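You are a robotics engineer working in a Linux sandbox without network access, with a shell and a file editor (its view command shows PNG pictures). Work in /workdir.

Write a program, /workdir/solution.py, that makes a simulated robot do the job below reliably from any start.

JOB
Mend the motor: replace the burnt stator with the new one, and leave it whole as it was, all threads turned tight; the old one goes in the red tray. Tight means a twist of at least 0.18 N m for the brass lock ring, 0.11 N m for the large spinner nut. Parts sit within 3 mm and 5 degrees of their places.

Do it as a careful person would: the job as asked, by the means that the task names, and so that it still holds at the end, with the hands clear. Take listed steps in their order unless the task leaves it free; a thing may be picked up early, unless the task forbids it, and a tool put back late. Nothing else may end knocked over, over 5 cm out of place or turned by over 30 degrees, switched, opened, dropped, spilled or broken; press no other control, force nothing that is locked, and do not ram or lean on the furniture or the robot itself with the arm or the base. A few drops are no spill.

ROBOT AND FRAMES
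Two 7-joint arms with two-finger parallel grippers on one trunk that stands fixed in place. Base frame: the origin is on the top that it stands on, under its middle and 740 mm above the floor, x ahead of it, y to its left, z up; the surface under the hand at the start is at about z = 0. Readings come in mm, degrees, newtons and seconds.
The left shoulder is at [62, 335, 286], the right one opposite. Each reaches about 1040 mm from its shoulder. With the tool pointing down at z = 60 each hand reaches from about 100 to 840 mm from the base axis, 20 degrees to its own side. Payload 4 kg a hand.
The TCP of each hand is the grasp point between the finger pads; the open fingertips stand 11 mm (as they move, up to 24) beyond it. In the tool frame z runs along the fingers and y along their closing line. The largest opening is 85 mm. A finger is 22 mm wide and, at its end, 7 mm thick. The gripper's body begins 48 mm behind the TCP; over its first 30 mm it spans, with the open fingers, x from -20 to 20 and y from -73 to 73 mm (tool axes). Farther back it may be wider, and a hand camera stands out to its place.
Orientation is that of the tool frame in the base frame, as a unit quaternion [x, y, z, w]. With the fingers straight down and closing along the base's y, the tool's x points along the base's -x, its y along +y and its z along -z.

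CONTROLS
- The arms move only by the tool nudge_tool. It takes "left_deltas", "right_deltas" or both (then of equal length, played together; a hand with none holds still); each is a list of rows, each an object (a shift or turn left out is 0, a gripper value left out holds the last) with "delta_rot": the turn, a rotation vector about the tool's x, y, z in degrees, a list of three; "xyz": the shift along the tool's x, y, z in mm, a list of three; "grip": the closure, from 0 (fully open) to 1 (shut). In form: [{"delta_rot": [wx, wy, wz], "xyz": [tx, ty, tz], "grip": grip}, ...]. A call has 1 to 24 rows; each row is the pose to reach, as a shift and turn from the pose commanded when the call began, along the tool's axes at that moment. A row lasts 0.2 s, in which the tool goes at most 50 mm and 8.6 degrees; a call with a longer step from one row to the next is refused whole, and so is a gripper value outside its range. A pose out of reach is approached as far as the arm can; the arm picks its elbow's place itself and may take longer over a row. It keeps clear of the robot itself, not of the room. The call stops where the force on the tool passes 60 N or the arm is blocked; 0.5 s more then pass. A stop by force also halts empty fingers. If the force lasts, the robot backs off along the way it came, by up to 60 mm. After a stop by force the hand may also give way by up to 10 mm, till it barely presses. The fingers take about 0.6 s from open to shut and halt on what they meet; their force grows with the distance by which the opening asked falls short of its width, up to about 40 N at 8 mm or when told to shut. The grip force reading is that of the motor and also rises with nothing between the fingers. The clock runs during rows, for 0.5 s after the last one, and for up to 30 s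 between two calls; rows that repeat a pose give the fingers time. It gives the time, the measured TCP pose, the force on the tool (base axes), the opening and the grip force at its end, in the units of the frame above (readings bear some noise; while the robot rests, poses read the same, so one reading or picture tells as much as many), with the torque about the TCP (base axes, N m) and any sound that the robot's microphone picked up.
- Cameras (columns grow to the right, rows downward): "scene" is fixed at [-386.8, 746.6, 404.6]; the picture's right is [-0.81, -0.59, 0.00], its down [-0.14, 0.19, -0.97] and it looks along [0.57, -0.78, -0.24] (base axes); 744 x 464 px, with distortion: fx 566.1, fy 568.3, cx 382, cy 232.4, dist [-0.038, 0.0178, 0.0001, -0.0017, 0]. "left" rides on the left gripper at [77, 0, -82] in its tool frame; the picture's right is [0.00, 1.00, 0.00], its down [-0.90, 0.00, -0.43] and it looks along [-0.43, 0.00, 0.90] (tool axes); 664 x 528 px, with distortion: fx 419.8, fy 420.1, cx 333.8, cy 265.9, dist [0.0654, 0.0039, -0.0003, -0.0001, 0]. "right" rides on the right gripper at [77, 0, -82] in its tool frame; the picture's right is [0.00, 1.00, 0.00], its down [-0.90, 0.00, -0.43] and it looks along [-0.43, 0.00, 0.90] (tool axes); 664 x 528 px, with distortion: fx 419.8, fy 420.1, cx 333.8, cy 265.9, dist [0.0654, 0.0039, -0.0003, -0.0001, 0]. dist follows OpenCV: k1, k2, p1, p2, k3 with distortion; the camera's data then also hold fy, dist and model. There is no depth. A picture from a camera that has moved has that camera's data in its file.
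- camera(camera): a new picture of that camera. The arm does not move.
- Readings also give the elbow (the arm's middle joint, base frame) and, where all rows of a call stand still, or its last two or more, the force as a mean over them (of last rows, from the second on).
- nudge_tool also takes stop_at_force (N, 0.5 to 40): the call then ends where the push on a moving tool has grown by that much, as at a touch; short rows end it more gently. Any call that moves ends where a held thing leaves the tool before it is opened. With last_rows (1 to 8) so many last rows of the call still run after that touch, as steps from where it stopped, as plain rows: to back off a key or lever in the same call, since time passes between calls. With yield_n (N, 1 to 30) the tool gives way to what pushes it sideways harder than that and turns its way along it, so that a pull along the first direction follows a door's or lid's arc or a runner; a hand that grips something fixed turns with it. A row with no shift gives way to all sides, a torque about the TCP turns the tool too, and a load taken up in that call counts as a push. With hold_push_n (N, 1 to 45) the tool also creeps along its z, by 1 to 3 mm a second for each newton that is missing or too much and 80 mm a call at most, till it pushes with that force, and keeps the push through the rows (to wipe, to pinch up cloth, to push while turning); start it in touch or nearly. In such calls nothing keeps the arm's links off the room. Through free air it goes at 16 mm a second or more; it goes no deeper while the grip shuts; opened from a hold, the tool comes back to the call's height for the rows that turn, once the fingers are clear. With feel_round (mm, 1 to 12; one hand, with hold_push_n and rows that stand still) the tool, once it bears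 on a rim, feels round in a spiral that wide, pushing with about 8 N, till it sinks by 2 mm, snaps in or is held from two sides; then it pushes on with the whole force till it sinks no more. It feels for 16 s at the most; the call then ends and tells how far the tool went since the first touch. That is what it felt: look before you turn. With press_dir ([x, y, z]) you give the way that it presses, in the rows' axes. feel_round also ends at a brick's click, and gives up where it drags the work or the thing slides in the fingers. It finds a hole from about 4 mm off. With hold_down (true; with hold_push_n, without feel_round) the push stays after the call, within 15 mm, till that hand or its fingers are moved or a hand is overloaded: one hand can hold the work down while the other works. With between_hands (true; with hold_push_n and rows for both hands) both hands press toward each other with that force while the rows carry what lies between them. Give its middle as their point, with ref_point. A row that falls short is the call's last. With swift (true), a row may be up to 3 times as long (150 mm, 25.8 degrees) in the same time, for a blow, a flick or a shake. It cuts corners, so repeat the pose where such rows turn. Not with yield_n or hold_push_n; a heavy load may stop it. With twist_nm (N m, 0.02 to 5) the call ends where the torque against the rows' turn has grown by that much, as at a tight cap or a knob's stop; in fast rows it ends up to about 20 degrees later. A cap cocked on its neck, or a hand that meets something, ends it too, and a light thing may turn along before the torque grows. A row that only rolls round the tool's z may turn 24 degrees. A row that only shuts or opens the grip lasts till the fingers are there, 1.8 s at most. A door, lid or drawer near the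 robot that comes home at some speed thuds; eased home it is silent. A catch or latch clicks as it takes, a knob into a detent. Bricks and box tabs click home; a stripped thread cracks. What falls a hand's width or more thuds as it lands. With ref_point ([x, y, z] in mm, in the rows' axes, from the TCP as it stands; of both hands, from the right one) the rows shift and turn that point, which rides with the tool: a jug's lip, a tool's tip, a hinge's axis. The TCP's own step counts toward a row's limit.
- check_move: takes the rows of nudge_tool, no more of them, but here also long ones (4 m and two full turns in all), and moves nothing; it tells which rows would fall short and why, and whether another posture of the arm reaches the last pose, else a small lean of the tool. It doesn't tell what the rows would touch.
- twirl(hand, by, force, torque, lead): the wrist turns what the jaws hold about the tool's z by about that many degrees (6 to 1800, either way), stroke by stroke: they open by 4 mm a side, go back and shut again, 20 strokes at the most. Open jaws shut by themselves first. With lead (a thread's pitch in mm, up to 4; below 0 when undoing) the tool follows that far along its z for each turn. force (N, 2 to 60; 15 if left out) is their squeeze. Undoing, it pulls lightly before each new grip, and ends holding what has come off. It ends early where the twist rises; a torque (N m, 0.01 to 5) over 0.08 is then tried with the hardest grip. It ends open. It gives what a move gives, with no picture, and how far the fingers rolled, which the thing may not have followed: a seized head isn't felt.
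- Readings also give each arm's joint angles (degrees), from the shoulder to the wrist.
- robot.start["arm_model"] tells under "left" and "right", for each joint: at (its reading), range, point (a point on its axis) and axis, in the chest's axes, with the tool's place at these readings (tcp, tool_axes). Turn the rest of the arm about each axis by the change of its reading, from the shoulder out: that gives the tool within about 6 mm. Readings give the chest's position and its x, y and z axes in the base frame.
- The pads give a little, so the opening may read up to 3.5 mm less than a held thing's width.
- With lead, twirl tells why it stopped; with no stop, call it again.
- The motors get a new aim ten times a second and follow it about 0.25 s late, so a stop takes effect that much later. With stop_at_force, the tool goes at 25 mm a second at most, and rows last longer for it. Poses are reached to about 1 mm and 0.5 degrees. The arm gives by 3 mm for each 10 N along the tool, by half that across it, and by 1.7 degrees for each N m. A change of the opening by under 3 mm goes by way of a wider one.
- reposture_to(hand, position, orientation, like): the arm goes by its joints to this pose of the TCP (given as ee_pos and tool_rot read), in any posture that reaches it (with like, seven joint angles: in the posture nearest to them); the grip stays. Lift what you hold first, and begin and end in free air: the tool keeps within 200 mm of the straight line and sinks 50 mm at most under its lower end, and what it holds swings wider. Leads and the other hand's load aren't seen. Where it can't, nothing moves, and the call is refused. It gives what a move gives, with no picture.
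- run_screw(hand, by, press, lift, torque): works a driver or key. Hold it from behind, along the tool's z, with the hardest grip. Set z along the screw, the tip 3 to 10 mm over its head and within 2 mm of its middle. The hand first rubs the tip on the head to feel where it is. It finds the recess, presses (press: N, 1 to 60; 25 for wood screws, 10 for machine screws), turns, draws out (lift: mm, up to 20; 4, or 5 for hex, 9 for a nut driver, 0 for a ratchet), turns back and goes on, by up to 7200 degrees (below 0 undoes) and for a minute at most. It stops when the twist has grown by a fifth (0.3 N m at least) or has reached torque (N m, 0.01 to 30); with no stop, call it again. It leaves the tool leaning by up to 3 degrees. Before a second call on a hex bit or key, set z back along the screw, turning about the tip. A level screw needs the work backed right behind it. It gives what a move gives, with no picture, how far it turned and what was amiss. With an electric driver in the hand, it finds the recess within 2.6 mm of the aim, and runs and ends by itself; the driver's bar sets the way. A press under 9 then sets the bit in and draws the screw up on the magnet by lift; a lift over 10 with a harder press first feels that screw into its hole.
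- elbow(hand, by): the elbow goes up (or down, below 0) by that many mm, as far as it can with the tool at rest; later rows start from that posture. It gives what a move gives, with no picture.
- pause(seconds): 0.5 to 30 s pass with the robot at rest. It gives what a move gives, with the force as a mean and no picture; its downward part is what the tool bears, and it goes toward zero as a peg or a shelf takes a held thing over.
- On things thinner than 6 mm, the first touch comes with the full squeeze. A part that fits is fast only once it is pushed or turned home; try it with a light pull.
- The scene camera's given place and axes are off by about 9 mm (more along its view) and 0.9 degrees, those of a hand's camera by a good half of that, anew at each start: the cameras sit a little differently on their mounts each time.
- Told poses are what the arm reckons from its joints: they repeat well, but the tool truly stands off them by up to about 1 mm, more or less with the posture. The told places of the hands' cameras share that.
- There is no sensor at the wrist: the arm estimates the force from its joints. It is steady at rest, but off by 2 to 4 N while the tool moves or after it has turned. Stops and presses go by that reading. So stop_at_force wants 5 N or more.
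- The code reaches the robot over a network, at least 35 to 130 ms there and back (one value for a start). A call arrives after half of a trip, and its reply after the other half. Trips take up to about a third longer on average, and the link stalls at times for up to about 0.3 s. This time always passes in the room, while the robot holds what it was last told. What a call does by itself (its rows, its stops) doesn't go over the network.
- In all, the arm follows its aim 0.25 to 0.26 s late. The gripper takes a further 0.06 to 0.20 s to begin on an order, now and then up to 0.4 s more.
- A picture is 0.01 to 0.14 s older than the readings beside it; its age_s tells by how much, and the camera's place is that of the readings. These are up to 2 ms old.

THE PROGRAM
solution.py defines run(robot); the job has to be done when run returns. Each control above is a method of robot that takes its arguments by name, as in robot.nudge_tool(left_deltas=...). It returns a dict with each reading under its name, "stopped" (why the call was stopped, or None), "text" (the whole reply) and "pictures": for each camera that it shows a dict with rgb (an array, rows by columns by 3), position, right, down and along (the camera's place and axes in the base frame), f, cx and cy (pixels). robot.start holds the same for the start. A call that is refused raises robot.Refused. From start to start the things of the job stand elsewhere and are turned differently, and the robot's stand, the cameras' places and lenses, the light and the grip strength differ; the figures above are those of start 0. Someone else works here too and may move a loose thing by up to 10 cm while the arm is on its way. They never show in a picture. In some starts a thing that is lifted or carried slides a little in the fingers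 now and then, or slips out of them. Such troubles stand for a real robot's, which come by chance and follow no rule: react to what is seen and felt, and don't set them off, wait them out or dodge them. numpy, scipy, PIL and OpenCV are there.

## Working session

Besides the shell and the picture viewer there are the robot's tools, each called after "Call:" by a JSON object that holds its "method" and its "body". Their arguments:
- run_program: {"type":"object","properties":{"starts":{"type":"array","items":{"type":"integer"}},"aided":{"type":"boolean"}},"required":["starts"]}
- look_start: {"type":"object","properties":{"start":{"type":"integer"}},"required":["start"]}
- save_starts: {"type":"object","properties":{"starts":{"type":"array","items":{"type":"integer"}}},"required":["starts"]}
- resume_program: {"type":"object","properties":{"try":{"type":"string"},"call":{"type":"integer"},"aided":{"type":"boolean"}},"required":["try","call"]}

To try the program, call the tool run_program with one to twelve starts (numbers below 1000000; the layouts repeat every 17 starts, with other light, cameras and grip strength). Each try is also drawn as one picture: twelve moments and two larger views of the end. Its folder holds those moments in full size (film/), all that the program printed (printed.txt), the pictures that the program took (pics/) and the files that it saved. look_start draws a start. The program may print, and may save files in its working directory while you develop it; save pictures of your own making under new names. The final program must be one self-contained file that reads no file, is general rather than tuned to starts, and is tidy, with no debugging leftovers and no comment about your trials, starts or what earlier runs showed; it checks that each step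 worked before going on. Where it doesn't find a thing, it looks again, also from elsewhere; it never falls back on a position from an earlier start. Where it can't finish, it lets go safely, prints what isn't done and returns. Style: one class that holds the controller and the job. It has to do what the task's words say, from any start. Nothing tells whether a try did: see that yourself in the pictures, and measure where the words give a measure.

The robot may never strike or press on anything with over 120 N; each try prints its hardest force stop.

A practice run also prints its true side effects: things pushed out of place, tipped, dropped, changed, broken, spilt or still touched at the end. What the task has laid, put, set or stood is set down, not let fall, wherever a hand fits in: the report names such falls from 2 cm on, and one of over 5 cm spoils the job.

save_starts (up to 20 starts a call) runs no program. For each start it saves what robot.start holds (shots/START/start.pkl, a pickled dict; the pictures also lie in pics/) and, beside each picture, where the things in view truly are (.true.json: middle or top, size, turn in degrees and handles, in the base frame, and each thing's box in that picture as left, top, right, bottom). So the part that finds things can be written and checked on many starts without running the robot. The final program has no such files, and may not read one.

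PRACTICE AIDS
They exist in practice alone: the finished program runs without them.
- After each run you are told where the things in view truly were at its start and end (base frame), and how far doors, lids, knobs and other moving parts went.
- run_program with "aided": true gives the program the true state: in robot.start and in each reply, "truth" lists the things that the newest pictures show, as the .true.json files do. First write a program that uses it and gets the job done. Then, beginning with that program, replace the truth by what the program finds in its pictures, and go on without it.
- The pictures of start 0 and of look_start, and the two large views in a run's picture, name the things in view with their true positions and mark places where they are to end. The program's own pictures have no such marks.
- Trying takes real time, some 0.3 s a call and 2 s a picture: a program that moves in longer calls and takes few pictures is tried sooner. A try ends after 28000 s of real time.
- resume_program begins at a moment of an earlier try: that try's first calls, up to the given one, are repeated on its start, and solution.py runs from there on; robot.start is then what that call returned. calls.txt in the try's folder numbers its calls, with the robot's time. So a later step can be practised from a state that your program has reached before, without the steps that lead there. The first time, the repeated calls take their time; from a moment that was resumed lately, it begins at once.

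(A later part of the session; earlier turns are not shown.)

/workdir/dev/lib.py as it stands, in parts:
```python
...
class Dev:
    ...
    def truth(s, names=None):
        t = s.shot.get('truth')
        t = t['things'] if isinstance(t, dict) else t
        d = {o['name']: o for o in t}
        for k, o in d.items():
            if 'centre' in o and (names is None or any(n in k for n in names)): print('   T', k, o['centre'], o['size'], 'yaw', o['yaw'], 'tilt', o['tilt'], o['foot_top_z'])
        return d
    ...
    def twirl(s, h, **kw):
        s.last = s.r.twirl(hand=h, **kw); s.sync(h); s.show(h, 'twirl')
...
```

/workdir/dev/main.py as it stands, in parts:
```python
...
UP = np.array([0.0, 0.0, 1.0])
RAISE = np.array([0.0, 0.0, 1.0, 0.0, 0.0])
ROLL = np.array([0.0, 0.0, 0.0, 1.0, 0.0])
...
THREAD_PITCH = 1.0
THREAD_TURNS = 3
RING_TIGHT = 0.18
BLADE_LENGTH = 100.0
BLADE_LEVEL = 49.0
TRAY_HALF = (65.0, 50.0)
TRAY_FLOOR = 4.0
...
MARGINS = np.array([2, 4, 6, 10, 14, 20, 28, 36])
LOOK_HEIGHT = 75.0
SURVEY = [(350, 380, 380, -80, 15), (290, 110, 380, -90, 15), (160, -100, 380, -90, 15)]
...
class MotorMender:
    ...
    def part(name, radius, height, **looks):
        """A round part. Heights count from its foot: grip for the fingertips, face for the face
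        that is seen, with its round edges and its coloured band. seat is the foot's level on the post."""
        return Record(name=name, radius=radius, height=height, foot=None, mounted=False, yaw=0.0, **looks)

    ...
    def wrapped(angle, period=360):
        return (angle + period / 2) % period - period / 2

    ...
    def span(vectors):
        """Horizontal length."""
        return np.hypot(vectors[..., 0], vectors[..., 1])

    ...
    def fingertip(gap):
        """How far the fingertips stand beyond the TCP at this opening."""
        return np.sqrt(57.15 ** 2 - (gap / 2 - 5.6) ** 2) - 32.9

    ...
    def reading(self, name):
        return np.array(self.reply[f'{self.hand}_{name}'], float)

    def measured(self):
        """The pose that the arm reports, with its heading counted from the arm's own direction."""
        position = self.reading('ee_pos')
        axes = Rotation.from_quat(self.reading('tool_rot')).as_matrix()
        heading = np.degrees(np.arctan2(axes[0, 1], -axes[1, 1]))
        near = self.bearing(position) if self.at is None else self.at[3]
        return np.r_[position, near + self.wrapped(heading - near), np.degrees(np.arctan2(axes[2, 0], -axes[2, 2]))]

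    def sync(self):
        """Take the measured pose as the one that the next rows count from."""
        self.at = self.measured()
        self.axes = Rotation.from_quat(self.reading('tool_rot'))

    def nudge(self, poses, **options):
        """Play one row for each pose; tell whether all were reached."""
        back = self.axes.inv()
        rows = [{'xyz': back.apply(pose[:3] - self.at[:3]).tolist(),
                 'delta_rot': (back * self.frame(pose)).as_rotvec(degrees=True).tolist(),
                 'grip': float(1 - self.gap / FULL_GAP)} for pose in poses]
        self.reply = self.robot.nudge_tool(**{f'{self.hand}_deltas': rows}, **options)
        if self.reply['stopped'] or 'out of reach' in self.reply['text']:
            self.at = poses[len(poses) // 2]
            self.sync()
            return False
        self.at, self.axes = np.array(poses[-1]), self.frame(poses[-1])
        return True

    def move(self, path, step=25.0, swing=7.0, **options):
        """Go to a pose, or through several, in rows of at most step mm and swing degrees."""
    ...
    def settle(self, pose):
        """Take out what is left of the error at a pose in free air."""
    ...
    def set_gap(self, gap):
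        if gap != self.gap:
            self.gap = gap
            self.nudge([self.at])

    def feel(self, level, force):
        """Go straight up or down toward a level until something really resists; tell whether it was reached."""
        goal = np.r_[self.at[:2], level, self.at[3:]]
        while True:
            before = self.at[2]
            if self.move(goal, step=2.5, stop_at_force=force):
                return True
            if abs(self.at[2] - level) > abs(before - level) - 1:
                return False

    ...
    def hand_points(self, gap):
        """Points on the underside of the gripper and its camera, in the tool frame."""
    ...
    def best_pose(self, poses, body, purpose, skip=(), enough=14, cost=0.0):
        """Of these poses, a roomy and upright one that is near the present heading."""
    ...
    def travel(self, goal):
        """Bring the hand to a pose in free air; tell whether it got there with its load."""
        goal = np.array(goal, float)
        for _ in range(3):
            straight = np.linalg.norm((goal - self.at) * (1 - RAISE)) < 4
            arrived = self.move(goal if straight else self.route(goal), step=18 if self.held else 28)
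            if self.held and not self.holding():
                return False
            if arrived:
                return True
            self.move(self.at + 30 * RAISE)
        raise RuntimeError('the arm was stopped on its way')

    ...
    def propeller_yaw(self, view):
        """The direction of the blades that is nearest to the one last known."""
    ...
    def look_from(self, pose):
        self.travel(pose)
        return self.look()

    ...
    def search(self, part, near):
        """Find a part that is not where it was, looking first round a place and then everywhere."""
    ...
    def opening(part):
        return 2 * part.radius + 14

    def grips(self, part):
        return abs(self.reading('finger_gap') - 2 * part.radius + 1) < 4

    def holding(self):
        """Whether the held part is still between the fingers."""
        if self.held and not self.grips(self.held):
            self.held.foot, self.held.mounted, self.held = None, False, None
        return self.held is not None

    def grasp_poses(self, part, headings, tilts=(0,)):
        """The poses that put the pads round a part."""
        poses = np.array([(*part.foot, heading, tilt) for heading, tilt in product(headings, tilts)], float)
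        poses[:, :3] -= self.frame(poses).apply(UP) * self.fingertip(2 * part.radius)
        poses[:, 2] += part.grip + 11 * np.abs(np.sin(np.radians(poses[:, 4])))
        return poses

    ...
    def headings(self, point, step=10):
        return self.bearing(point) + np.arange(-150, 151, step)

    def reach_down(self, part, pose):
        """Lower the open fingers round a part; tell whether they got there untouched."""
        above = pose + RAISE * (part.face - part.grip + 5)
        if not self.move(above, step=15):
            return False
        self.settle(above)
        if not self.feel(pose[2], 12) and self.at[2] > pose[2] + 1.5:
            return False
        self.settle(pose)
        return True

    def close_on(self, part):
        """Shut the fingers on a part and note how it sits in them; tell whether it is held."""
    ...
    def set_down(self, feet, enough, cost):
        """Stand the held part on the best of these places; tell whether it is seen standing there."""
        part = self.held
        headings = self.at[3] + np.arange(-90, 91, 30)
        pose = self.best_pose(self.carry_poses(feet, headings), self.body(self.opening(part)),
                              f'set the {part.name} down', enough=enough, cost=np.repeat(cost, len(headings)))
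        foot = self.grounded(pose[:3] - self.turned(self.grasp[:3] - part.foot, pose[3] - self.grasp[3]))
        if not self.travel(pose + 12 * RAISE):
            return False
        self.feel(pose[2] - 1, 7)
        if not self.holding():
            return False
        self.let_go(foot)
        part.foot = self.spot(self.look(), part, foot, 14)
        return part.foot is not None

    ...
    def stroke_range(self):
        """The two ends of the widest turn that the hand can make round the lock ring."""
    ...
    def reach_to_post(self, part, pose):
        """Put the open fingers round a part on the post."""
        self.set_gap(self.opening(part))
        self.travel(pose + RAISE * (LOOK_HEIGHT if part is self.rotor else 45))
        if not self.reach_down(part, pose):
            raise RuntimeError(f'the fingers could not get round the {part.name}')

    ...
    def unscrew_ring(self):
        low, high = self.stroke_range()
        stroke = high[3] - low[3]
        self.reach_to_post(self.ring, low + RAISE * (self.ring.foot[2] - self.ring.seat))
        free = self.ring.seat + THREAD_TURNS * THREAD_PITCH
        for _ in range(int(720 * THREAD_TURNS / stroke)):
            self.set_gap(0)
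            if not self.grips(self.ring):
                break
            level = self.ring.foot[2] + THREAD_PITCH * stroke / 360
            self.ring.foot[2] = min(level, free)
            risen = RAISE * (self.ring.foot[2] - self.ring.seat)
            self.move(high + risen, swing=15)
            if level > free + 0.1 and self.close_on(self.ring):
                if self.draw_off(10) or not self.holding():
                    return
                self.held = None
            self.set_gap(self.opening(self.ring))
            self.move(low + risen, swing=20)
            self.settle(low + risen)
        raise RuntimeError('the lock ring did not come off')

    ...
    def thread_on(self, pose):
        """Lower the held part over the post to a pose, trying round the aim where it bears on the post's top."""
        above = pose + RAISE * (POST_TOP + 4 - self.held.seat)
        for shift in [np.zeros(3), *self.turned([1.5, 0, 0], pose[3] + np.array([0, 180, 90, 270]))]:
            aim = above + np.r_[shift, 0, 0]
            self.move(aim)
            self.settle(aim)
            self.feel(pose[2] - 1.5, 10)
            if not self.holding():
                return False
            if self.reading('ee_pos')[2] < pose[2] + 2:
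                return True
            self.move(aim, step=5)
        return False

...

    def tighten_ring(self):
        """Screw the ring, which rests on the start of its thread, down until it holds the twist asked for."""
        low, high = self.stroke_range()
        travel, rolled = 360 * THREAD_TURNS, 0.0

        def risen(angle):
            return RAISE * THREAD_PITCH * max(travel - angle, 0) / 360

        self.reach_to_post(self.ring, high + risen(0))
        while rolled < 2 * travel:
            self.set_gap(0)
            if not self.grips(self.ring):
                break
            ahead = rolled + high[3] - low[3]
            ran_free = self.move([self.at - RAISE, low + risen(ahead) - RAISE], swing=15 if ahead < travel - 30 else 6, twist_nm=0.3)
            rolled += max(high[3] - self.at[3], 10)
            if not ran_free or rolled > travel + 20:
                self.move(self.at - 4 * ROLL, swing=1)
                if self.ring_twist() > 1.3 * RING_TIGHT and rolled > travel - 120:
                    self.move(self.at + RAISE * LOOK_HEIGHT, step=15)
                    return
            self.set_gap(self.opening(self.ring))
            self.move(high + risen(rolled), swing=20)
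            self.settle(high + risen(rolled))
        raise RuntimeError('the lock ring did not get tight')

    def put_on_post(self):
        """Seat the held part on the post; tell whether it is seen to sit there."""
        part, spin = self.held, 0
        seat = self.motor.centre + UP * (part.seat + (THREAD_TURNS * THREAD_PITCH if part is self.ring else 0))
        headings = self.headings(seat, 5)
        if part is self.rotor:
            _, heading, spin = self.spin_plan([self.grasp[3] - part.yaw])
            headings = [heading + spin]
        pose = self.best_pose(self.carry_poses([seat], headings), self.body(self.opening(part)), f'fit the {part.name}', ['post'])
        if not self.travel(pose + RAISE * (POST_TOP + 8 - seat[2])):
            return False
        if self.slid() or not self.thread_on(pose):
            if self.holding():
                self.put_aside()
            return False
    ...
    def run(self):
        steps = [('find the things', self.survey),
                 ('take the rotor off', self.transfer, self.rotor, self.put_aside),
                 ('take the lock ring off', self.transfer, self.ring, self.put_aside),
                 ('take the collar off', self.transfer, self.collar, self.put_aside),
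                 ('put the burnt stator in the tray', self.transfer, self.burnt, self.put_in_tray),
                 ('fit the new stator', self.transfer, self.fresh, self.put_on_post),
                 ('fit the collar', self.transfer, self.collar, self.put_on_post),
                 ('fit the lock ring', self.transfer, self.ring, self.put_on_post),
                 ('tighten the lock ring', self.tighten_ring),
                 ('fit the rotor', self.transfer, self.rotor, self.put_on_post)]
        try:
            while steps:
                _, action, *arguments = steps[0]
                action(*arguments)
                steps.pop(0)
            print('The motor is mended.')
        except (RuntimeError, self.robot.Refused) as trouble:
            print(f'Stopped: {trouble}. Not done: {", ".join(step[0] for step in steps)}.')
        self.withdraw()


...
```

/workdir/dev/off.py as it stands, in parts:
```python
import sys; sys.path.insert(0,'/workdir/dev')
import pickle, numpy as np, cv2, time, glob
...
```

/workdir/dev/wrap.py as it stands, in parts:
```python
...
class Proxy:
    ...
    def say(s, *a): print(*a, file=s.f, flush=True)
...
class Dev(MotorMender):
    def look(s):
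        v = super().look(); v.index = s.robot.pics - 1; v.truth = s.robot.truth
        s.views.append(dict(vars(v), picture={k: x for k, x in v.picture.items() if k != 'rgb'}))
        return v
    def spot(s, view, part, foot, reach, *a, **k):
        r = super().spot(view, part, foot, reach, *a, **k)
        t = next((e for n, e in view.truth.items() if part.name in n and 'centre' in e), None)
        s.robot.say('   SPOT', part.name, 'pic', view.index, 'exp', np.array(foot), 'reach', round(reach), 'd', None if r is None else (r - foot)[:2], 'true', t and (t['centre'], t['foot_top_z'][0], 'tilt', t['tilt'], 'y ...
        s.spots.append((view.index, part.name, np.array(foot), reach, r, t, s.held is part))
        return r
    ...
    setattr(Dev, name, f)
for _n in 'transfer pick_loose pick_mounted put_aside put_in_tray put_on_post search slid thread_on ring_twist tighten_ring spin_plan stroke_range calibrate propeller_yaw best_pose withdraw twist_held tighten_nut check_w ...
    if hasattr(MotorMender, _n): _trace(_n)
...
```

```bash
cd /workdir && sed -n '/^33 /,/^52 /p' /tmp/l.txt | cut -c1-150; cat > dev/e2.py <<'E'

def run(robot):
    d = Dev(Proxy(robot)); d.views = []; d.spots = []
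    d.sync(); d.gap = 63; say = d.robot.say
    P = np.array([182.0, 26.1, 61 + d.fingertip(22), d.at[3], 0])
    def show(a):
        t = d.reading('torque')[2]; g = d.reading('finger_gap'); f = d.reading('contact_force'); d.look(); T = d.robot.truth
        say('R', a, 'az %.1f' % d.measured()[3], 'z', d.measured()[2], 'T', t, 'F', f, 'gap', g, 'nut', T['large spinner nut']['yaw'], 'bell', T['rotor bell']['yaw'], 'prop', T['long propeller']['yaw'], T['rotor bell']['tilt'], T['rotor bell']['centre'])
    d.set_gap(36); d.move(P); show('open'); d.set_gap(0); show('shut')
    for dz in (2, 4, 6): d.move(P - dz * RAISE, step=2); show('press')
    P = d.at.copy()
    for a in [-2, -4, -6, -9, -12, -15, -18, -21, -25, -30, -25, -20, -15, -10, -5, 0, 5, 10, 15, 20, 25, 30, 35, 40, 50, 60, 50, 40, 35, 30, 25, 20, 15, 10, 5, 0, -5, -10, -15]:
        d.move(P + a * ROLL, swing=2); show(a)
    d.set_gap(36); show('open')
    d.move(P + 80 * RAISE)
    Q = np.array([159.7, -99.9, 88.2, -67.5, 0]); d.set_gap(40); d.move(Q + 70 * RAISE); d.move(Q); d.set_gap(0); d.move(Q + 70 * ROLL)
    for tq in (0.1, 0.14, 0.18, 0.22, 0.26, 0.3):
        d.reply = d.robot.twirl(hand='left', by=90, force=30, torque=tq, lead=1); d.look()
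        say('R twirl', tq, d.robot.truth['brass lock ring']['yaw'])
E
cat dev/main.py dev/wrap.py dev/e2.py > solution.py
```

```text
33 nudge l 18 {'stop_at_force': 25} t 69.9 [159.2, -100.0, 124.4] az -76.4 F [-0.7, 1.4, -4.5] Tz -0.18 gap 47.9 gf 39.6 q [58, 34, -28, 102, 20, 49, 
< pick_mounted True
> put_aside
> best_pose   
< best_pose [182.1  26.3  45.4 -76.    0.1]
34 nudge l 11  t 73.3 [182.3, 26.2, 57.4] az -76.4 F [-1.8, 0.5, -1.7] Tz -0.11 gap 47.9 gf 39.9 q [51, 31, -23, 127, 26, 26, -18]
35 nudge l 7 {'stop_at_force': 7} t 75.3 [182.3, 26.2, 45.1] az -76.5 F [1.5, -1.8, 0.3] Tz 0.1 gap 47.9 gf 39.7 q [52, 33, -21, 128, 28, 24, -19]
36 nudge l 1  t 76.3 [182.3, 26.4, 44.2] az -76.5 F [1.5, -1.1, -1.2] Tz 0.13 gap 63.4 gf 0.0 q [52, 33, -21, 128, 28, 24, -19]
37 nudge l 7  t 78.2 [182.3, 26.1, 119.3] az -76.4 F [2.9, 0.7, 0.6] Tz 0.0 gap 63.4 gf 0.1 q [44, 23, -30, 123, 18, 38, -11]
38 camera pic 8
   SPOT rotor pic 8 exp [182.  26.   0.] reach 14 d [-0.   0.1] true ([183.0, 26.0, 34.0], 0.0, 'tilt', 0, 'yaw', -90.0)
< put_aside True
> transfer lock ring f
> pick_mounted lock ring
> stroke_range
< stroke_range (array([ 159.7,  -99.9,   87.8, -131.9,    0. ]), array([159.7, -99.9,  87.8, -11.9,   0. ]))
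39 nudge l 1  t 79.6 [182.2, 26.2, 119.0] az -76.5 F [2.3, 0.9, 0.6] Tz 0.01 gap 39.9 gf 0.0 q [44, 23, -30, 123, 18, 38, -11]
40 nudge l 9  t 82.2 [159.4, -100.6, 132.2] az -131.9 F [-1.1, 0.3, -2.2] Tz -0.01 gap 39.9 gf 0.1 q [49, 37, -43, 101, 30, 54, 27]
41 nudge l 4  t 83.6 [159.2, -100.2, 100.9] az -132.4 F [-1.0, 1.9, -2.4] Tz 0.05 gap 39.9 gf 0.1 q [50, 40, -42, 103, 34, 50, 25]
42 nudge l 2  t 84.6 [160.0, -99.2, 100.6] az -131.8 F [-0.4, 1.1, -1.8] Tz -0.04 gap 39.9 gf 0.1 q [50, 40, -42, 104, 34, 50, 24]
43 nudge l 2  t 85.5 [159.5, -99.8, 100.6] az -131.8 F [-0.2, 0.0, -2.0] Tz 0.0 gap 39.9 gf 0.1 q [50, 40, -42, 103, 34, 50, 24]
44 nudge l 7 {'stop_at_force': 12} t 87.5 [159.4, -100.0, 87.8] az -131.8 F [-2.1, 0.5, 0.7] Tz 0.02 gap 39.9 gf 0.0 q [50, 41, -41, 104, 35, 48, 23]
45 nudge l 1  t 88.7 [159.6, -100.2, 88.0] az -131.8 F [-0.7, 0.2, 2.7] Tz 0.1 gap 26.1 gf 39.5 q [50, 41, -41, 104, 35, 48, 24]
46 nudge l 10  t 91.2 [160.2, -99.8, 88.7] az -11.5 F [5.6, 3.7, 1.7] Tz -0.02 gap 26.1 gf 39.8 q [72, 34, -7, 105, 6, 41, -71]
47 nudge l 1  t 92.2 [159.7, -100.8, 88.6] az -11.9 F [3.3, 2.3, 1.6] Tz -0.05 gap 39.6 gf 0.1 q [72, 34, -8, 105, 6, 41, -71]
48 nudge l 8  t 94.6 [159.6, -100.5, 88.0] az -131.8 F [-1.3, 2.2, -1.3] Tz 0.12 gap 39.6 gf 0.2 q [41, 50, -60, 104, 51, 58, 10]
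49 nudge l 2  t 95.6 [159.5, -99.6, 88.1] az -131.8 F [-0.4, 2.2, 0.1] Tz 0.04 gap 39.6 gf 0.0 q [41, 50, -60, 104, 51, 58, 10]
50 nudge l 1  t 96.7 [159.8, -99.9, 88.2] az -131.7 F [1.4, 1.1, 0.0] Tz 0.04 gap 24.1 gf 39.5 q [41, 50, -60, 104, 51, 58, 10]
51 nudge l 10  t 99.3 [159.9, -99.9, 88.5] az -11.7 F [3.5, 1.6, 3.1] Tz -0.09 gap 24.1 gf 39.7 q [56, 38, -30, 104, 26, 45, -88]
52 nudge l 1  t 100.5 [159.9, -99.8, 88.4] az -11.7 F [2.9, 1.7, 2.7] Tz -0.17 gap 39.9 gf 0.0 q [56, 38, -30, 104, 26, 45, -88]
```

Call:
{"method": "resume_program", "body": {"try": "012_start0", "call": 37, "aided": true}}

```text
start 0: the program ran to its end; ended at 228 s after 109 calls; force stops 0; side effects: none; picture: runs/015_start0/film.png
truly, at the start (base frame, mm): long propeller middle [160.0, -100.0, 86.0], turned -75.0 degrees; blue washer middle [160.0, -100.0, 93.0], turned -90.0 degrees; rotor bell middle [160.0, -100.0, 71.0], turned -90.0 degrees; large spinner nut middle [160.0, -100.0, 108.0], turned -90.0 degrees; scrap top [395.0, 269.0, 4.0], turned 138.0 degrees; leaflet middle [382.0, -109.0, 133.0], turned -82.0 degrees; red tray middle [395.0, 269.0, 14.0], turned 138.0 degrees
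truly, at the end (base frame, mm): white spacer collar middle [160.0, -100.0, 60.0], turned -90.0 degrees; long propeller middle [182.0, 24.0, 49.0], turned -101.0 degrees; blue washer middle [182.0, 24.0, 56.0], turned -116.0 degrees; brass lock ring middle [160.0, -100.0, 67.0], turned -110.0 degrees; rotor bell middle [183.0, 25.0, 34.0], turned -118.0 degrees; large spinner nut middle [183.0, 25.0, 71.0], turned -113.0 degrees; burnt stator middle [160.0, -100.0, 48.0], turned -90.0 degrees; scrap top [395.0, 269.0, 4.0], turned 138.0 degrees; leaflet middle [382.0, -109.0, 133.0], turned -82.0 degrees; red tray middle [395.0, 269.0, 14.0], turned 138.0 degrees
```

```bash
cd /workdir && grep -E "^R|heard" runs/015_start0/log.txt | cut -c1-200
```

```text
R open az -76.5 z 85.1 T -0.11 F [1.6 0.8 0.6] gap 36.0 nut -90.0 bell -90.0 prop -75.0 0 [183.0, 26.0, 34.0]
R shut az -76.4 z 85.2 T -0.07 F [1.6 0.1 1.3] gap 21.1 nut -90.0 bell -90.0 prop -75.0 0 [182.0, 26.0, 34.0]
R press az -76.4 z 85.1 T -0.01 F [1.1 0.8 6.4] gap 21.1 nut -91.0 bell -91.0 prop -75.0 0 [182.0, 26.0, 34.0]
R press az -76.4 z 85.0 T 0.03 F [ 0.6  2.2 11.7] gap 21.1 nut -91.0 bell -91.0 prop -75.0 0 [182.0, 26.0, 34.0]
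R press az -76.0 z 85.0 T 0.1 F [ 0.2  2.4 16.6] gap 21.1 nut -91.0 bell -91.0 prop -76.0 0 [182.0, 26.0, 34.0]
R -2 az -77.7 z 84.8 T 0.17 F [-0.1  3.2 15.7] gap 21.1 nut -92.0 bell -92.0 prop -77.0 0 [183.0, 25.0, 34.0]
R -4 az -79.6 z 84.7 T 0.24 F [ 0.   2.  15.1] gap 21.1 nut -94.0 bell -94.0 prop -79.0 0 [183.0, 25.0, 34.0]
R -6 az -81.6 z 84.5 T 0.25 F [ 0.4  2.3 15. ] gap 21.1 nut -96.0 bell -96.0 prop -81.0 0 [183.0, 25.0, 34.0]
R -9 az -84.8 z 84.4 T 0.16 F [ 2.5  1.2 11.4] gap 21.1 nut -99.0 bell -99.0 prop -84.0 0 [183.0, 24.0, 34.0]
R -12 az -88.1 z 84.2 T 0.23 F [ 0.2  1.2 12.2] gap 21.1 nut -103.0 bell -103.0 prop -88.0 0 [183.0, 24.0, 34.0]
R -15 az -90.8 z 84.1 T 0.15 F [ 3.2  2.7 11.5] gap 21.1 nut -106.0 bell -106.0 prop -91.0 0 [183.0, 24.0, 34.0]
R -18 az -93.8 z 84.0 T 0.23 F [1.3 2.8 9.9] gap 20.5 nut -114.0 bell -114.0 prop -95.0 0 [183.0, 24.0, 34.0]
R -21 az -96.9 z 83.9 T 0.23 F [-0.1  1.  11.8] gap 20.5 nut -117.0 bell -117.0 prop -98.0 0 [183.0, 24.0, 34.0]
R -25 az -101.0 z 83.7 T 0.24 F [ 0.9  0.9 11.5] gap 20.5 nut -121.0 bell -121.0 prop -102.0 0 [182.0, 24.0, 34.0]
R -30 az -105.6 z 83.7 T 0.25 F [ 0.7  0.8 12.3] gap 20.5 nut -126.0 bell -126.0 prop -107.0 0 [183.0, 24.0, 34.0]
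R -25 az -101.7 z 83.3 T -0.27 F [-1.   2.1  9.8] gap 20.5 nut -124.0 bell -125.0 prop -106.0 0 [182.0, 24.0, 34.0]
R -20 az -96.8 z 83.2 T -0.16 F [0.6 0.1 9.9] gap 20.5 nut -120.0 bell -122.0 prop -103.0 0 [183.0, 24.0, 34.0]
R -15 az -91.3 z 83.0 T -0.02 F [4.1 1.7 9. ] gap 20.5 nut -115.0 bell -118.0 prop -99.0 0 [183.0, 24.0, 34.0]
R -10 az -86.6 z 82.9 T -0.28 F [0.2 1.5 9.9] gap 20.5 nut -110.0 bell -114.0 prop -95.0 0 [182.0, 24.0, 34.0]
R -5 az -81.7 z 82.9 T -0.09 F [1.5 2.6 8.2] gap 20.5 nut -105.0 bell -111.0 prop -92.0 0 [183.0, 24.0, 34.0]
R 0 az -76.6 z 82.8 T -0.22 F [2.1 2.2 9.5] gap 20.5 nut -100.0 bell -107.0 prop -88.0 0 [182.0, 24.0, 34.0]
R 5 az -71.6 z 82.8 T -0.15 F [1.1 1.  9.8] gap 20.5 nut -95.0 bell -104.0 prop -85.0 0 [183.0, 24.0, 34.0]
R 10 az -66.3 z 82.7 T -0.11 F [3.9 1.7 9.6] gap 20.5 nut -90.0 bell -101.0 prop -82.0 0 [183.0, 24.0, 34.0]
R 15 az -61.5 z 82.7 T -0.08 F [ 2.6  2.5 10.1] gap 20.5 nut -85.0 bell -100.0 prop -80.0 0 [183.0, 24.0, 34.0]
R 20 az -56.5 z 82.7 T -0.1 F [5.  1.2 9.8] gap 20.5 nut -80.0 bell -98.0 prop -78.0 0 [183.0, 24.0, 34.0]
R 25 az -51.3 z 82.8 T -0.06 F [3.4 0.2 9.1] gap 20.5 nut -75.0 bell -97.0 prop -78.0 0 [183.0, 24.0, 34.0]
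R 30 az -46.3 z 82.8 T -0.1 F [4.  1.2 7.5] gap 20.5 nut -70.0 bell -97.0 prop -77.0 0 [183.0, 24.0, 34.0]
R 35 az -41.5 z 82.8 T -0.16 F [3.4 0.5 9.6] gap 20.5 nut -65.0 bell -97.0 prop -77.0 0 [183.0, 24.0, 34.0]
R 40 az -36.1 z 82.8 T 0.01 F [3.9 0.6 9. ] gap 20.5 nut -60.0 bell -97.0 prop -77.0 0 [183.0, 24.0, 34.0]
R 50 az -26.2 z 82.8 T 0.04 F [ 4.1  0.7 11. ] gap 20.5 nut -50.0 bell -97.0 prop -77.0 0 [183.0, 24.0, 34.0]
R 60 az -16.1 z 82.8 T 0.05 F [3.2 3.5 9.3] gap 20.5 nut -40.0 bell -97.0 prop -77.0 0 [183.0, 24.0, 34.0]
R 50 az -26.1 z 82.7 T 0.02 F [ 4.1  3.4 10.9] gap 20.5 nut -50.0 bell -97.0 prop -77.0 0 [183.0, 24.0, 34.0]
R 40 az -36.0 z 82.7 T -0.01 F [2.4 2.7 9.3] gap 20.5 nut -59.0 bell -97.0 prop -77.0 0 [183.0, 24.0, 34.0]
R 35 az -41.1 z 82.7 T 0.05 F [2.2 2.8 9.9] gap 20.5 nut -64.0 bell -97.0 prop -77.0 0 [183.0, 24.0, 34.0]
R 30 az -45.9 z 82.7 T 0.11 F [3.2 2.1 9.9] gap 20.5 nut -69.0 bell -97.0 prop -78.0 0 [183.0, 24.0, 34.0]
R 25 az -50.9 z 82.7 T 0.04 F [ 4.4 -0.6  9.5] gap 20.5 nut -74.0 bell -97.0 prop -78.0 0 [183.0, 24.0, 34.0]
R 20 az -55.9 z 82.7 T 0.07 F [5.1 2.  8.5] gap 20.5 nut -79.0 bell -97.0 prop -79.0 0 [183.0, 24.0, 34.0]
R 15 az -60.8 z 82.6 T 0.1 F [ 3.6  1.8 10. ] gap 20.5 nut -84.0 bell -98.0 prop -79.0 0 [183.0, 24.0, 34.0]
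R 10 az -66.0 z 82.6 T 0.24 F [0.7 1.3 9. ] gap 20.5 nut -89.0 bell -99.0 prop -81.0 0 [183.0, 24.0, 34.0]
R 5 az -70.7 z 82.6 T 0.25 F [ 0.9  3.  11.1] gap 20.5 nut -93.0 bell -103.0 prop -85.0 0 [183.0, 25.0, 34.0]
R 0 az -75.7 z 82.6 T 0.1 F [ 1.6  3.  10.9] gap 20.5 nut -98.0 bell -106.0 prop -88.0 0 [183.0, 24.0, 34.0]
R -5 az -81.1 z 82.5 T 0.14 F [ 3.  -1.   9.6] gap 20.5 nut -103.0 bell -110.0 prop -92.0 0 [183.0, 24.0, 34.0]
R -10 az -86.1 z 82.5 T 0.06 F [ 0.4  0.9 11. ] gap 20.5 nut -108.0 bell -114.0 prop -96.0 0 [182.0, 24.0, 34.0]
R -15 az -91.1 z 82.5 T 0.16 F [ 0.5  2.1 11.5] gap 20.5 nut -113.0 bell -118.0 prop -101.0 0 [183.0, 24.0, 34.0]
R open az -91.1 z 82.7 T 0.07 F [0.2 1.6 0.6] gap 36.3 nut -113.0 bell -118.0 prop -101.0 0 [183.0, 25.0, 34.0]
R twirl 0.1 -89.0
R twirl 0.14 -92.0
R twirl 0.18 -93.0
R twirl 0.22 -100.0
R twirl 0.26 -104.0
R twirl 0.3 -110.0
```

```bash
cd /workdir && cat > dev/ed.py <<'E'
import re
P='/workdir/dev/main.py'
def load(): return open(P).read()
def sub(old,new,count=1):
    s=load(); assert s.count(old)>=1,('missing',old); assert count!=1 or s.count(old)==1,('many',old)
    open(P,'w').write(s.replace(old,new))
def method(name,new):
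    """Replace a whole method (with its decorators) by new text."""
    s=load(); m=re.search(r'(    @\w+\n)?    def %s\(.*?(?=\n    (?:@|def |# ---)|\n\ndef )'%name,s,re.S); assert m,name
    new=new.strip('\n'); open(P,'w').write(s[:m.start()]+(new+'\n' if new else '')+s[m.end()+(0 if new else 1):])
E
python3 - <<'E'
import sys; sys.path.insert(0,'/workdir/dev')
from ed import *
sub("RING_TIGHT = 0.18\n","RING_TIGHT = 0.18\nNUT_TIGHT = 0.11\nNUT_FLATS = 7.5\n")
sub("LOOK_HEIGHT = 75.0","LOOK_HEIGHT = 85.0\nCARRY_HEIGHT = 22.0")
sub("""        if self.reply['stopped'] or 'out of reach' in self.reply['text']:
            self.at = poses[len(poses) // 2]
            self.sync()
            return False
""","""        if self.reply['stopped'] and 'stop_at_force' in options:
            self.at = np.r_[poses[-1][:2], self.reading('ee_pos')[2], poses[-1][3:]]
            return False
        if self.reply['stopped'] or 'out of reach' in self.reply['text']:
            self.at = poses[len(poses) // 2]
            self.sync()
            return False
""")
method('settle','''
    def trim(self):
        """In free air, draw the pose that the rows count from a little toward the measured one."""
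        error = (self.axes.inv() * Rotation.from_quat(self.reading('tool_rot'))).as_rotvec()
        self.axes = self.axes * Rotation.from_rotvec(0.3 * error)
        self.at = self.at + 0.3 * (self.measured() - self.at)
''')
sub('''    def feel(self, level, force):
        """Go straight up or down toward a level until something really resists; tell whether it was reached."""
        goal = np.r_[self.at[:2], level, self.at[3:]]
''','''    def feel(self, level, force):
        """Go straight up or down toward a level until something really resists; tell whether it was reached."""
        goal = self.at + RAISE * (level - self.at[2])
''')
sub("""            if arrived:
                return True""","""            if arrived:
                self.trim()
                return True""")
method('reach_down','''
    def reach_down(self, part, pose):
        """Lower the open fingers round a part; tell whether they got there untouched."""
        return (self.move(pose + RAISE * (part.face - part.grip + 5), step=15)
                and (self.feel(pose[2], 12) or self.at[2] < pose[2] + 1.5))
''')
sub("            self.settle(low + risen)\n","            self.trim()\n")
sub("""            self.settle(aim)
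            self.feel(pose[2] - 1.5, 10)
            if not self.holding():
                return False
            if self.reading('ee_pos')[2] < pose[2] + 2:
                return True
""","""            self.feel(pose[2] - 2, 10)
            if not self.holding():
                return False
            if self.reading('ee_pos')[2] < pose[2] + 3:
                if self.held is self.rotor:
                    self.move(self.at + RAISE * (pose[2] - 5 - self.at[2]), step=1)
                return True
""")
method('ring_twist','''
    def twist_held(self, part, turn):
        """Tighten a gripped part by a few degrees and open; the wrist's torque then drops by the twist that it held."""
        self.move(self.at - turn * ROLL, swing=2)
        loaded = self.reading('torque')[2]
        self.set_gap(self.opening(part))
        return loaded - self.reading('torque')[2]
''')
method('tighten_ring','''
    def tighten_ring(self):
        """Screw the ring, which rests on the start of its thread, down until it holds the twist asked for."""
        low, high = self.stroke_range()
        thread, rolled, twists = 360 * THREAD_TURNS, 0.0, []

        def risen(angle):
            return RAISE * THREAD_PITCH * max(thread - angle, 0) / 360

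        self.reach_to_post(self.ring, high + risen(0))
        while rolled < 2 * thread and len(twists) < 12 and max(twists, default=0) < 1.4 * RING_TIGHT:
            self.set_gap(0)
            if not self.grips(self.ring):
                break
            heading = self.at[3]
            ahead = rolled + heading - low[3]
            ran_free = self.move([self.at - RAISE, low + risen(ahead) - RAISE], twist_nm=0.25,
                                 swing=15 if ahead < thread - 60 else 6)
            if self.at[3] > low[3] + 5 and not ran_free and rolled + heading - self.at[3] > thread - 150:
                twists.append(self.twist_held(self.ring, 8))
            rolled += max(heading - self.at[3], 10)
            self.set_gap(self.opening(self.ring))
            back = high if self.at[3] < low[3] + 20 else np.r_[high[:3], self.at[3], 0]
            self.move(back + risen(rolled), swing=20)
            self.trim()
        self.move(self.at + RAISE * LOOK_HEIGHT, step=15)
        if max(twists, default=0) < RING_TIGHT:
            raise RuntimeError('the lock ring did not get tight')
        print(f'The lock ring held {max(twists):.2f} N m.')

    def tighten_nut(self):
        """Tighten the spinner nut while the rotor is pressed on the bench, whose friction holds the bell."""
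        self.find_close(self.rotor)
        nut = self.part('spinner nut', 11, 23, grip=2, face=23)
        nut.foot = self.rotor.foot + UP * (self.rotor.height - nut.height)
        poses = self.grasp_poses(nut, self.rotor.yaw + NUT_FLATS + np.arange(-720, 721, 45))
        pose = self.best_pose(poses, self.hand_points(self.opening(nut)), 'grip the spinner nut', ['rotor'], enough=28)
        self.set_gap(self.opening(nut))
        self.travel(pose + 40 * RAISE)
        if self.reach_down(nut, pose):
            for turn in (6, 10, 15, 20, 20, 20):
                self.set_gap(0)
                self.move(pose - 6 * RAISE, step=2)
                twist = self.twist_held(nut, turn)
                if twist > 1.3 * NUT_TIGHT:
                    self.move(self.at + 40 * RAISE, step=15)
                    print(f'The spinner nut held {twist:.2f} N m.')
                    return
                self.move(pose)
        raise RuntimeError('the spinner nut did not get tight')
''')
method('pick_loose','''
    def find_close(self, part):
        """Come over a loose part and look at it, following it if it has been moved; give the pose for gripping it."""
        for _ in range(6):
            if part.foot is None:
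                self.search(part, self.at)
            poses, cost = self.grasp_poses(part, self.headings(part.foot), (0, -10, -20, -30, 10, 20)), 0.0
            if part is self.rotor:
                turns = np.add.outer(np.arange(-720, 721, 180), (-15, 0, 15)).ravel()
                poses = self.grasp_poses(part, part.yaw + self.rotor_grip + turns, (0, -10, 10))
                cost = 0.08 * np.abs(self.wrapped(poses[:, 3] - part.yaw - self.rotor_grip))
            pose = self.best_pose(poses, self.hand_points(self.opening(part)), f'grip the {part.name}', [part.name], cost=cost)
            self.set_gap(self.opening(part))
            view = self.look_from(pose + RAISE * LOOK_HEIGHT)
            planned, yaw = part.foot, part.yaw
            part.foot = self.spot(view, part, planned, 14)
            if part.foot is None:
                self.search(part, planned)
                continue
            if part is self.rotor:
                part.yaw = self.propeller_yaw(view) or yaw
            if self.span(part.foot - planned) < 3 and abs(part.yaw - yaw) < 10:
                return pose + np.r_[part.foot - planned, part.yaw - yaw, 0]
        raise RuntimeError(f'the {part.name} was not found from close by')

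    def pick_loose(self, part):
        """Pick a part up from where it lies; tell whether it is held."""
        pose = self.find_close(part)
        held = self.reach_down(part, pose) and self.close_on(part)
        self.move(pose + RAISE * (CARRY_HEIGHT if held else LOOK_HEIGHT), step=8)
        return self.holding()
''')
sub("self.travel(pose + 12 * RAISE)","self.travel(pose + RAISE * CARRY_HEIGHT)")
sub("self.feel(pose[2] - 1, 7)","self.feel(pose[2] - 1.5, 7)")
sub("""                 ('take the lock ring off',""","""                 ('tighten the spinner nut', self.tighten_nut),
                 ('take the lock ring off',""")
E
cat dev/main.py dev/wrap.py > solution.py; python3 -m pyflakes dev/main.py 2>&1 | head; cat > dev/sum.sh <<'E'
#!/bin/bash
# short log of a run: sum.sh run [pattern]
sed -E 's/stopped in row ([0-9]+) \(left hand\): the force on the tool changed.*/FSTOP\1/; s/stopped in row ([0-9]+) \(left hand\): the torque grew.*/TSTOP\1/; s/np.(float|int)64//g; s/ gf [0-9.]+//; s/stop_at_force/saf/' /workdir/runs/$1/log.txt
E
chmod +x dev/sum.sh
```

```text
python3.13: No module named pyflakes
```

Call:
{"method": "run_program", "body": {"starts": [1,6,9,13,14,16], "aided": true}}

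```text
start 1: the program ran to its end; ended at 260 s after 131 calls; force stops 0; side effects: none; picture: runs/016_start1/film.png
truly, at the start (base frame, mm): new stator middle [-1.0, -220.0, 9.0], turned 156.0 degrees; long propeller middle [160.0, -100.0, 86.0], turned -75.0 degrees; blue washer middle [160.0, -100.0, 93.0], turned -90.0 degrees; rotor bell middle [160.0, -100.0, 71.0], turned -90.0 degrees; large spinner nut middle [160.0, -100.0, 108.0], turned -90.0 degrees; scrap top [388.0, 253.0, 4.0], turned 149.0 degrees; leaflet middle [327.0, -166.0, 133.0], turned -90.0 degrees; red tray middle [388.0, 253.0, 14.0], turned 149.0 degrees
truly, at the end (base frame, mm): new stator middle [181.0, 107.0, 9.0], turned -114.0 degrees; white spacer collar middle [166.0, -229.0, 3.0], turned -91.0 degrees; long propeller middle [54.0, -135.0, 49.0], turned -23.0 degrees; blue washer middle [54.0, -135.0, 56.0], turned -38.0 degrees; brass lock ring middle [166.0, 25.0, 5.0], turned 86.0 degrees; rotor bell middle [54.0, -135.0, 34.0], turned -36.0 degrees; large spinner nut middle [54.0, -135.0, 71.0], turned -36.0 degrees; burnt stator middle [384.0, 252.0, 13.0], turned -120.0 degrees; leaflet middle [327.0, -166.0, 133.0], turned -90.0 degrees; red tray middle [388.0, 253.0, 14.0], turned 149.0 degrees
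The spinner nut held 0.15 N m.
Stopped: there is no free way for the hand. Not done: fit the new stator, fit the collar, fit the lock ring, tighten the lock ring, fit the rotor.
calls 131 pics 19 cpu 20

start 6: the program ran to its end; ended at 483 s after 298 calls; force stops 0; side effects: none; picture: runs/016_start6/film.png
truly, at the start (base frame, mm): new stator middle [85.0, -239.0, 9.0], turned -104.0 degrees; long propeller middle [110.0, -50.0, 86.0], turned -75.0 degrees; blue washer middle [110.0, -50.0, 93.0], turned -90.0 degrees; rotor bell middle [110.0, -50.0, 71.0], turned -90.0 degrees; large spinner nut middle [110.0, -50.0, 108.0], turned -90.0 degrees; scrap top [331.0, 305.0, 4.0], turned 139.0 degrees; leaflet middle [403.0, -47.0, 133.0], turned -73.0 degrees; orange wire reel middle [480.0, -610.0, 25.0], turned -90.0 degrees; red tray middle [331.0, 305.0, 14.0], turned 139.0 degrees
truly, at the end (base frame, mm): new stator middle [110.0, -50.0, 48.0], turned 131.0 degrees; white spacer collar middle [110.0, -50.0, 60.0], turned -116.0 degrees; long propeller middle [110.0, -50.0, 86.0], turned -79.0 degrees; blue washer middle [110.0, -50.0, 93.0], turned -94.0 degrees; brass lock ring middle [110.0, -50.0, 67.0], turned -141.0 degrees; rotor bell middle [110.0, -50.0, 71.0], turned -89.0 degrees; large spinner nut middle [110.0, -50.0, 108.0], turned -89.0 degrees; burnt stator middle [330.0, 303.0, 13.0], turned -119.0 degrees; scrap top [331.0, 305.0, 4.0], turned 139.0 degrees; leaflet middle [403.0, -47.0, 133.0], turned -73.0 degrees
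The spinner nut held 0.18 N m.
The lock ring held 0.30 N m.
The motor is mended.
calls 298 pics 33 cpu 26

start 9: the program ran to its end; ended at 655 s after 390 calls; force stops 0; side effects: none; picture: runs/016_start9/film.png
truly, at the start (base frame, mm): new stator middle [-6.0, -244.0, 9.0], turned -9.0 degrees; long propeller middle [110.0, 50.0, 86.0], turned -75.0 degrees; blue washer middle [110.0, 50.0, 93.0], turned -90.0 degrees; rotor bell middle [110.0, 50.0, 71.0], turned -90.0 degrees; large spinner nut middle [110.0, 50.0, 108.0], turned -90.0 degrees; scrap top [382.0, 353.0, 4.0], turned 131.0 degrees; leaflet middle [355.0, 14.0, 133.0], turned -96.0 degrees; red tray middle [382.0, 353.0, 14.0], turned 131.0 degrees; purple stock bin middle [450.0, 630.0, 35.0], turned -86.0 degrees
truly, at the end (base frame, mm): new stator middle [110.0, 50.0, 48.0], turned 73.0 degrees; long propeller middle [147.0, -174.0, 24.0], turned 165.0 degrees; blue washer middle [145.0, -181.0, 24.0], turned 165.0 degrees; rotor bell middle [151.0, -159.0, 24.0], turned 165.0 degrees; large spinner nut middle [141.0, -195.0, 24.0], turned 165.0 degrees; burnt stator middle [388.0, 359.0, 13.0], turned -120.0 degrees; leaflet middle [355.0, 14.0, 133.0], turned -96.0 degrees
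The spinner nut held 0.16 N m.
The lock ring held 0.39 N m.
Stopped: the rotor could not be brought to its place. Not done: fit the rotor.
calls 390 pics 55 cpu 37

start 13: the program ran to its end; ended at 144 s after 72 calls; force stops 0; side effects: none; picture: runs/016_start13/film.png
truly, at the start (base frame, mm): new stator middle [28.0, -232.0, 9.0], turned -111.0 degrees; long propeller middle [60.0, -100.0, 86.0], turned -75.0 degrees; rotor bell middle [60.0, -100.0, 71.0], turned -90.0 degrees; large spinner nut middle [60.0, -100.0, 108.0], turned -90.0 degrees; scrap top [294.0, 279.0, 4.0], turned 143.0 degrees; leaflet middle [264.0, -121.0, 133.0], turned -94.0 degrees
truly, at the end (base frame, mm): new stator middle [28.0, -232.0, 9.0], turned -111.0 degrees; long propeller middle [-59.0, -146.0, 49.0], turned -44.0 degrees; blue washer middle [-59.0, -146.0, 56.0], turned -59.0 degrees; brass lock ring middle [60.0, -100.0, 67.0], turned -90.0 degrees; rotor bell middle [-59.0, -146.0, 34.0], turned -52.0 degrees; large spinner nut middle [-59.0, -146.0, 71.0], turned -52.0 degrees; burnt stator middle [60.0, -100.0, 48.0], turned -90.0 degrees; scrap top [294.0, 279.0, 4.0], turned 143.0 degrees; leaflet middle [264.0, -121.0, 133.0], turned -94.0 degrees
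Stopped: the spinner nut did not get tight. Not done: tighten the spinner nut, take the lock ring off, take the collar off, put the burnt stator in the tray, fit the new stator, fit the collar, fit the lock ring, tighten the lock ring, fit the rotor.
calls 72 pics 11 cpu 15

start 14: the program ran to its end; ended at 274 s after 141 calls; force stops 0; side effects: none; picture: runs/016_start14/film.png
truly, at the start (base frame, mm): new stator middle [7.0, -202.0, 9.0], turned -58.0 degrees; long propeller middle [160.0, -200.0, 86.0], turned -75.0 degrees; rotor bell middle [160.0, -200.0, 71.0], turned -90.0 degrees; large spinner nut middle [160.0, -200.0, 108.0], turned -90.0 degrees; scrap top [409.0, 228.0, 4.0], turned 148.0 degrees; leaflet middle [435.0, -173.0, 133.0], turned -87.0 degrees; orange wire reel middle [530.0, -760.0, 25.0], turned -90.0 degrees
truly, at the end (base frame, mm): new stator middle [263.0, -53.0, 9.0], turned 2.0 degrees; white spacer collar middle [54.0, -134.0, 3.0], turned -91.0 degrees; long propeller middle [281.0, -217.0, 49.0], turned -94.0 degrees; blue washer middle [280.0, -217.0, 56.0], turned -110.0 degrees; brass lock ring middle [182.0, -70.0, 5.0], turned -27.0 degrees; rotor bell middle [280.0, -217.0, 34.0], turned -106.0 degrees; large spinner nut middle [280.0, -217.0, 71.0], turned -106.0 degrees; burnt stator middle [409.0, 228.0, 13.0], turned -120.0 degrees; scrap top [409.0, 228.0, 4.0], turned 148.0 degrees; leaflet middle [435.0, -173.0, 133.0], turned -87.0 degrees; red tray middle [409.0, 228.0, 14.0], turned 148.0 degrees
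The spinner nut held 0.15 N m.
Stopped: there is no free way for the hand. Not done: fit the new stator, fit the collar, fit the lock ring, tighten the lock ring, fit the rotor.
calls 141 pics 19 cpu 20

start 16: the program ran to its end; ended at 343 s after 197 calls; force stops 0; side effects: none; picture: runs/016_start16/film.png
truly, at the start (base frame, mm): new stator middle [84.0, -185.0, 9.0], turned -66.0 degrees; long propeller middle [110.0, 50.0, 86.0], turned -75.0 degrees; blue washer middle [110.0, 50.0, 93.0], turned -90.0 degrees; rotor bell middle [110.0, 50.0, 71.0], turned -90.0 degrees; large spinner nut middle [110.0, 50.0, 108.0], turned -90.0 degrees; scrap top [330.0, 383.0, 4.0], turned -175.0 degrees; leaflet middle [291.0, 64.0, 133.0], turned -85.0 degrees; red tray middle [330.0, 383.0, 14.0], turned -175.0 degrees; purple stock bin middle [450.0, 630.0, 35.0], turned -86.0 degrees
truly, at the end (base frame, mm): new stator middle [110.0, 50.0, 48.0], turned -63.0 degrees; white spacer collar middle [-42.0, -102.0, 3.0], turned -87.0 degrees; long propeller middle [151.0, -88.0, 49.0], turned -116.0 degrees; blue washer middle [150.0, -88.0, 56.0], turned -132.0 degrees; brass lock ring middle [21.0, -133.0, 5.0], turned -176.0 degrees; rotor bell middle [151.0, -88.0, 34.0], turned -129.0 degrees; large spinner nut middle [151.0, -88.0, 71.0], turned -129.0 degrees; leaflet middle [291.0, 64.0, 133.0], turned -85.0 degrees
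The spinner nut held 0.17 N m.
Stopped: the collar could not be brought to its place. Not done: fit the collar, fit the lock ring, tighten the lock ring, fit the rotor.
calls 197 pics 28 cpu 22
```

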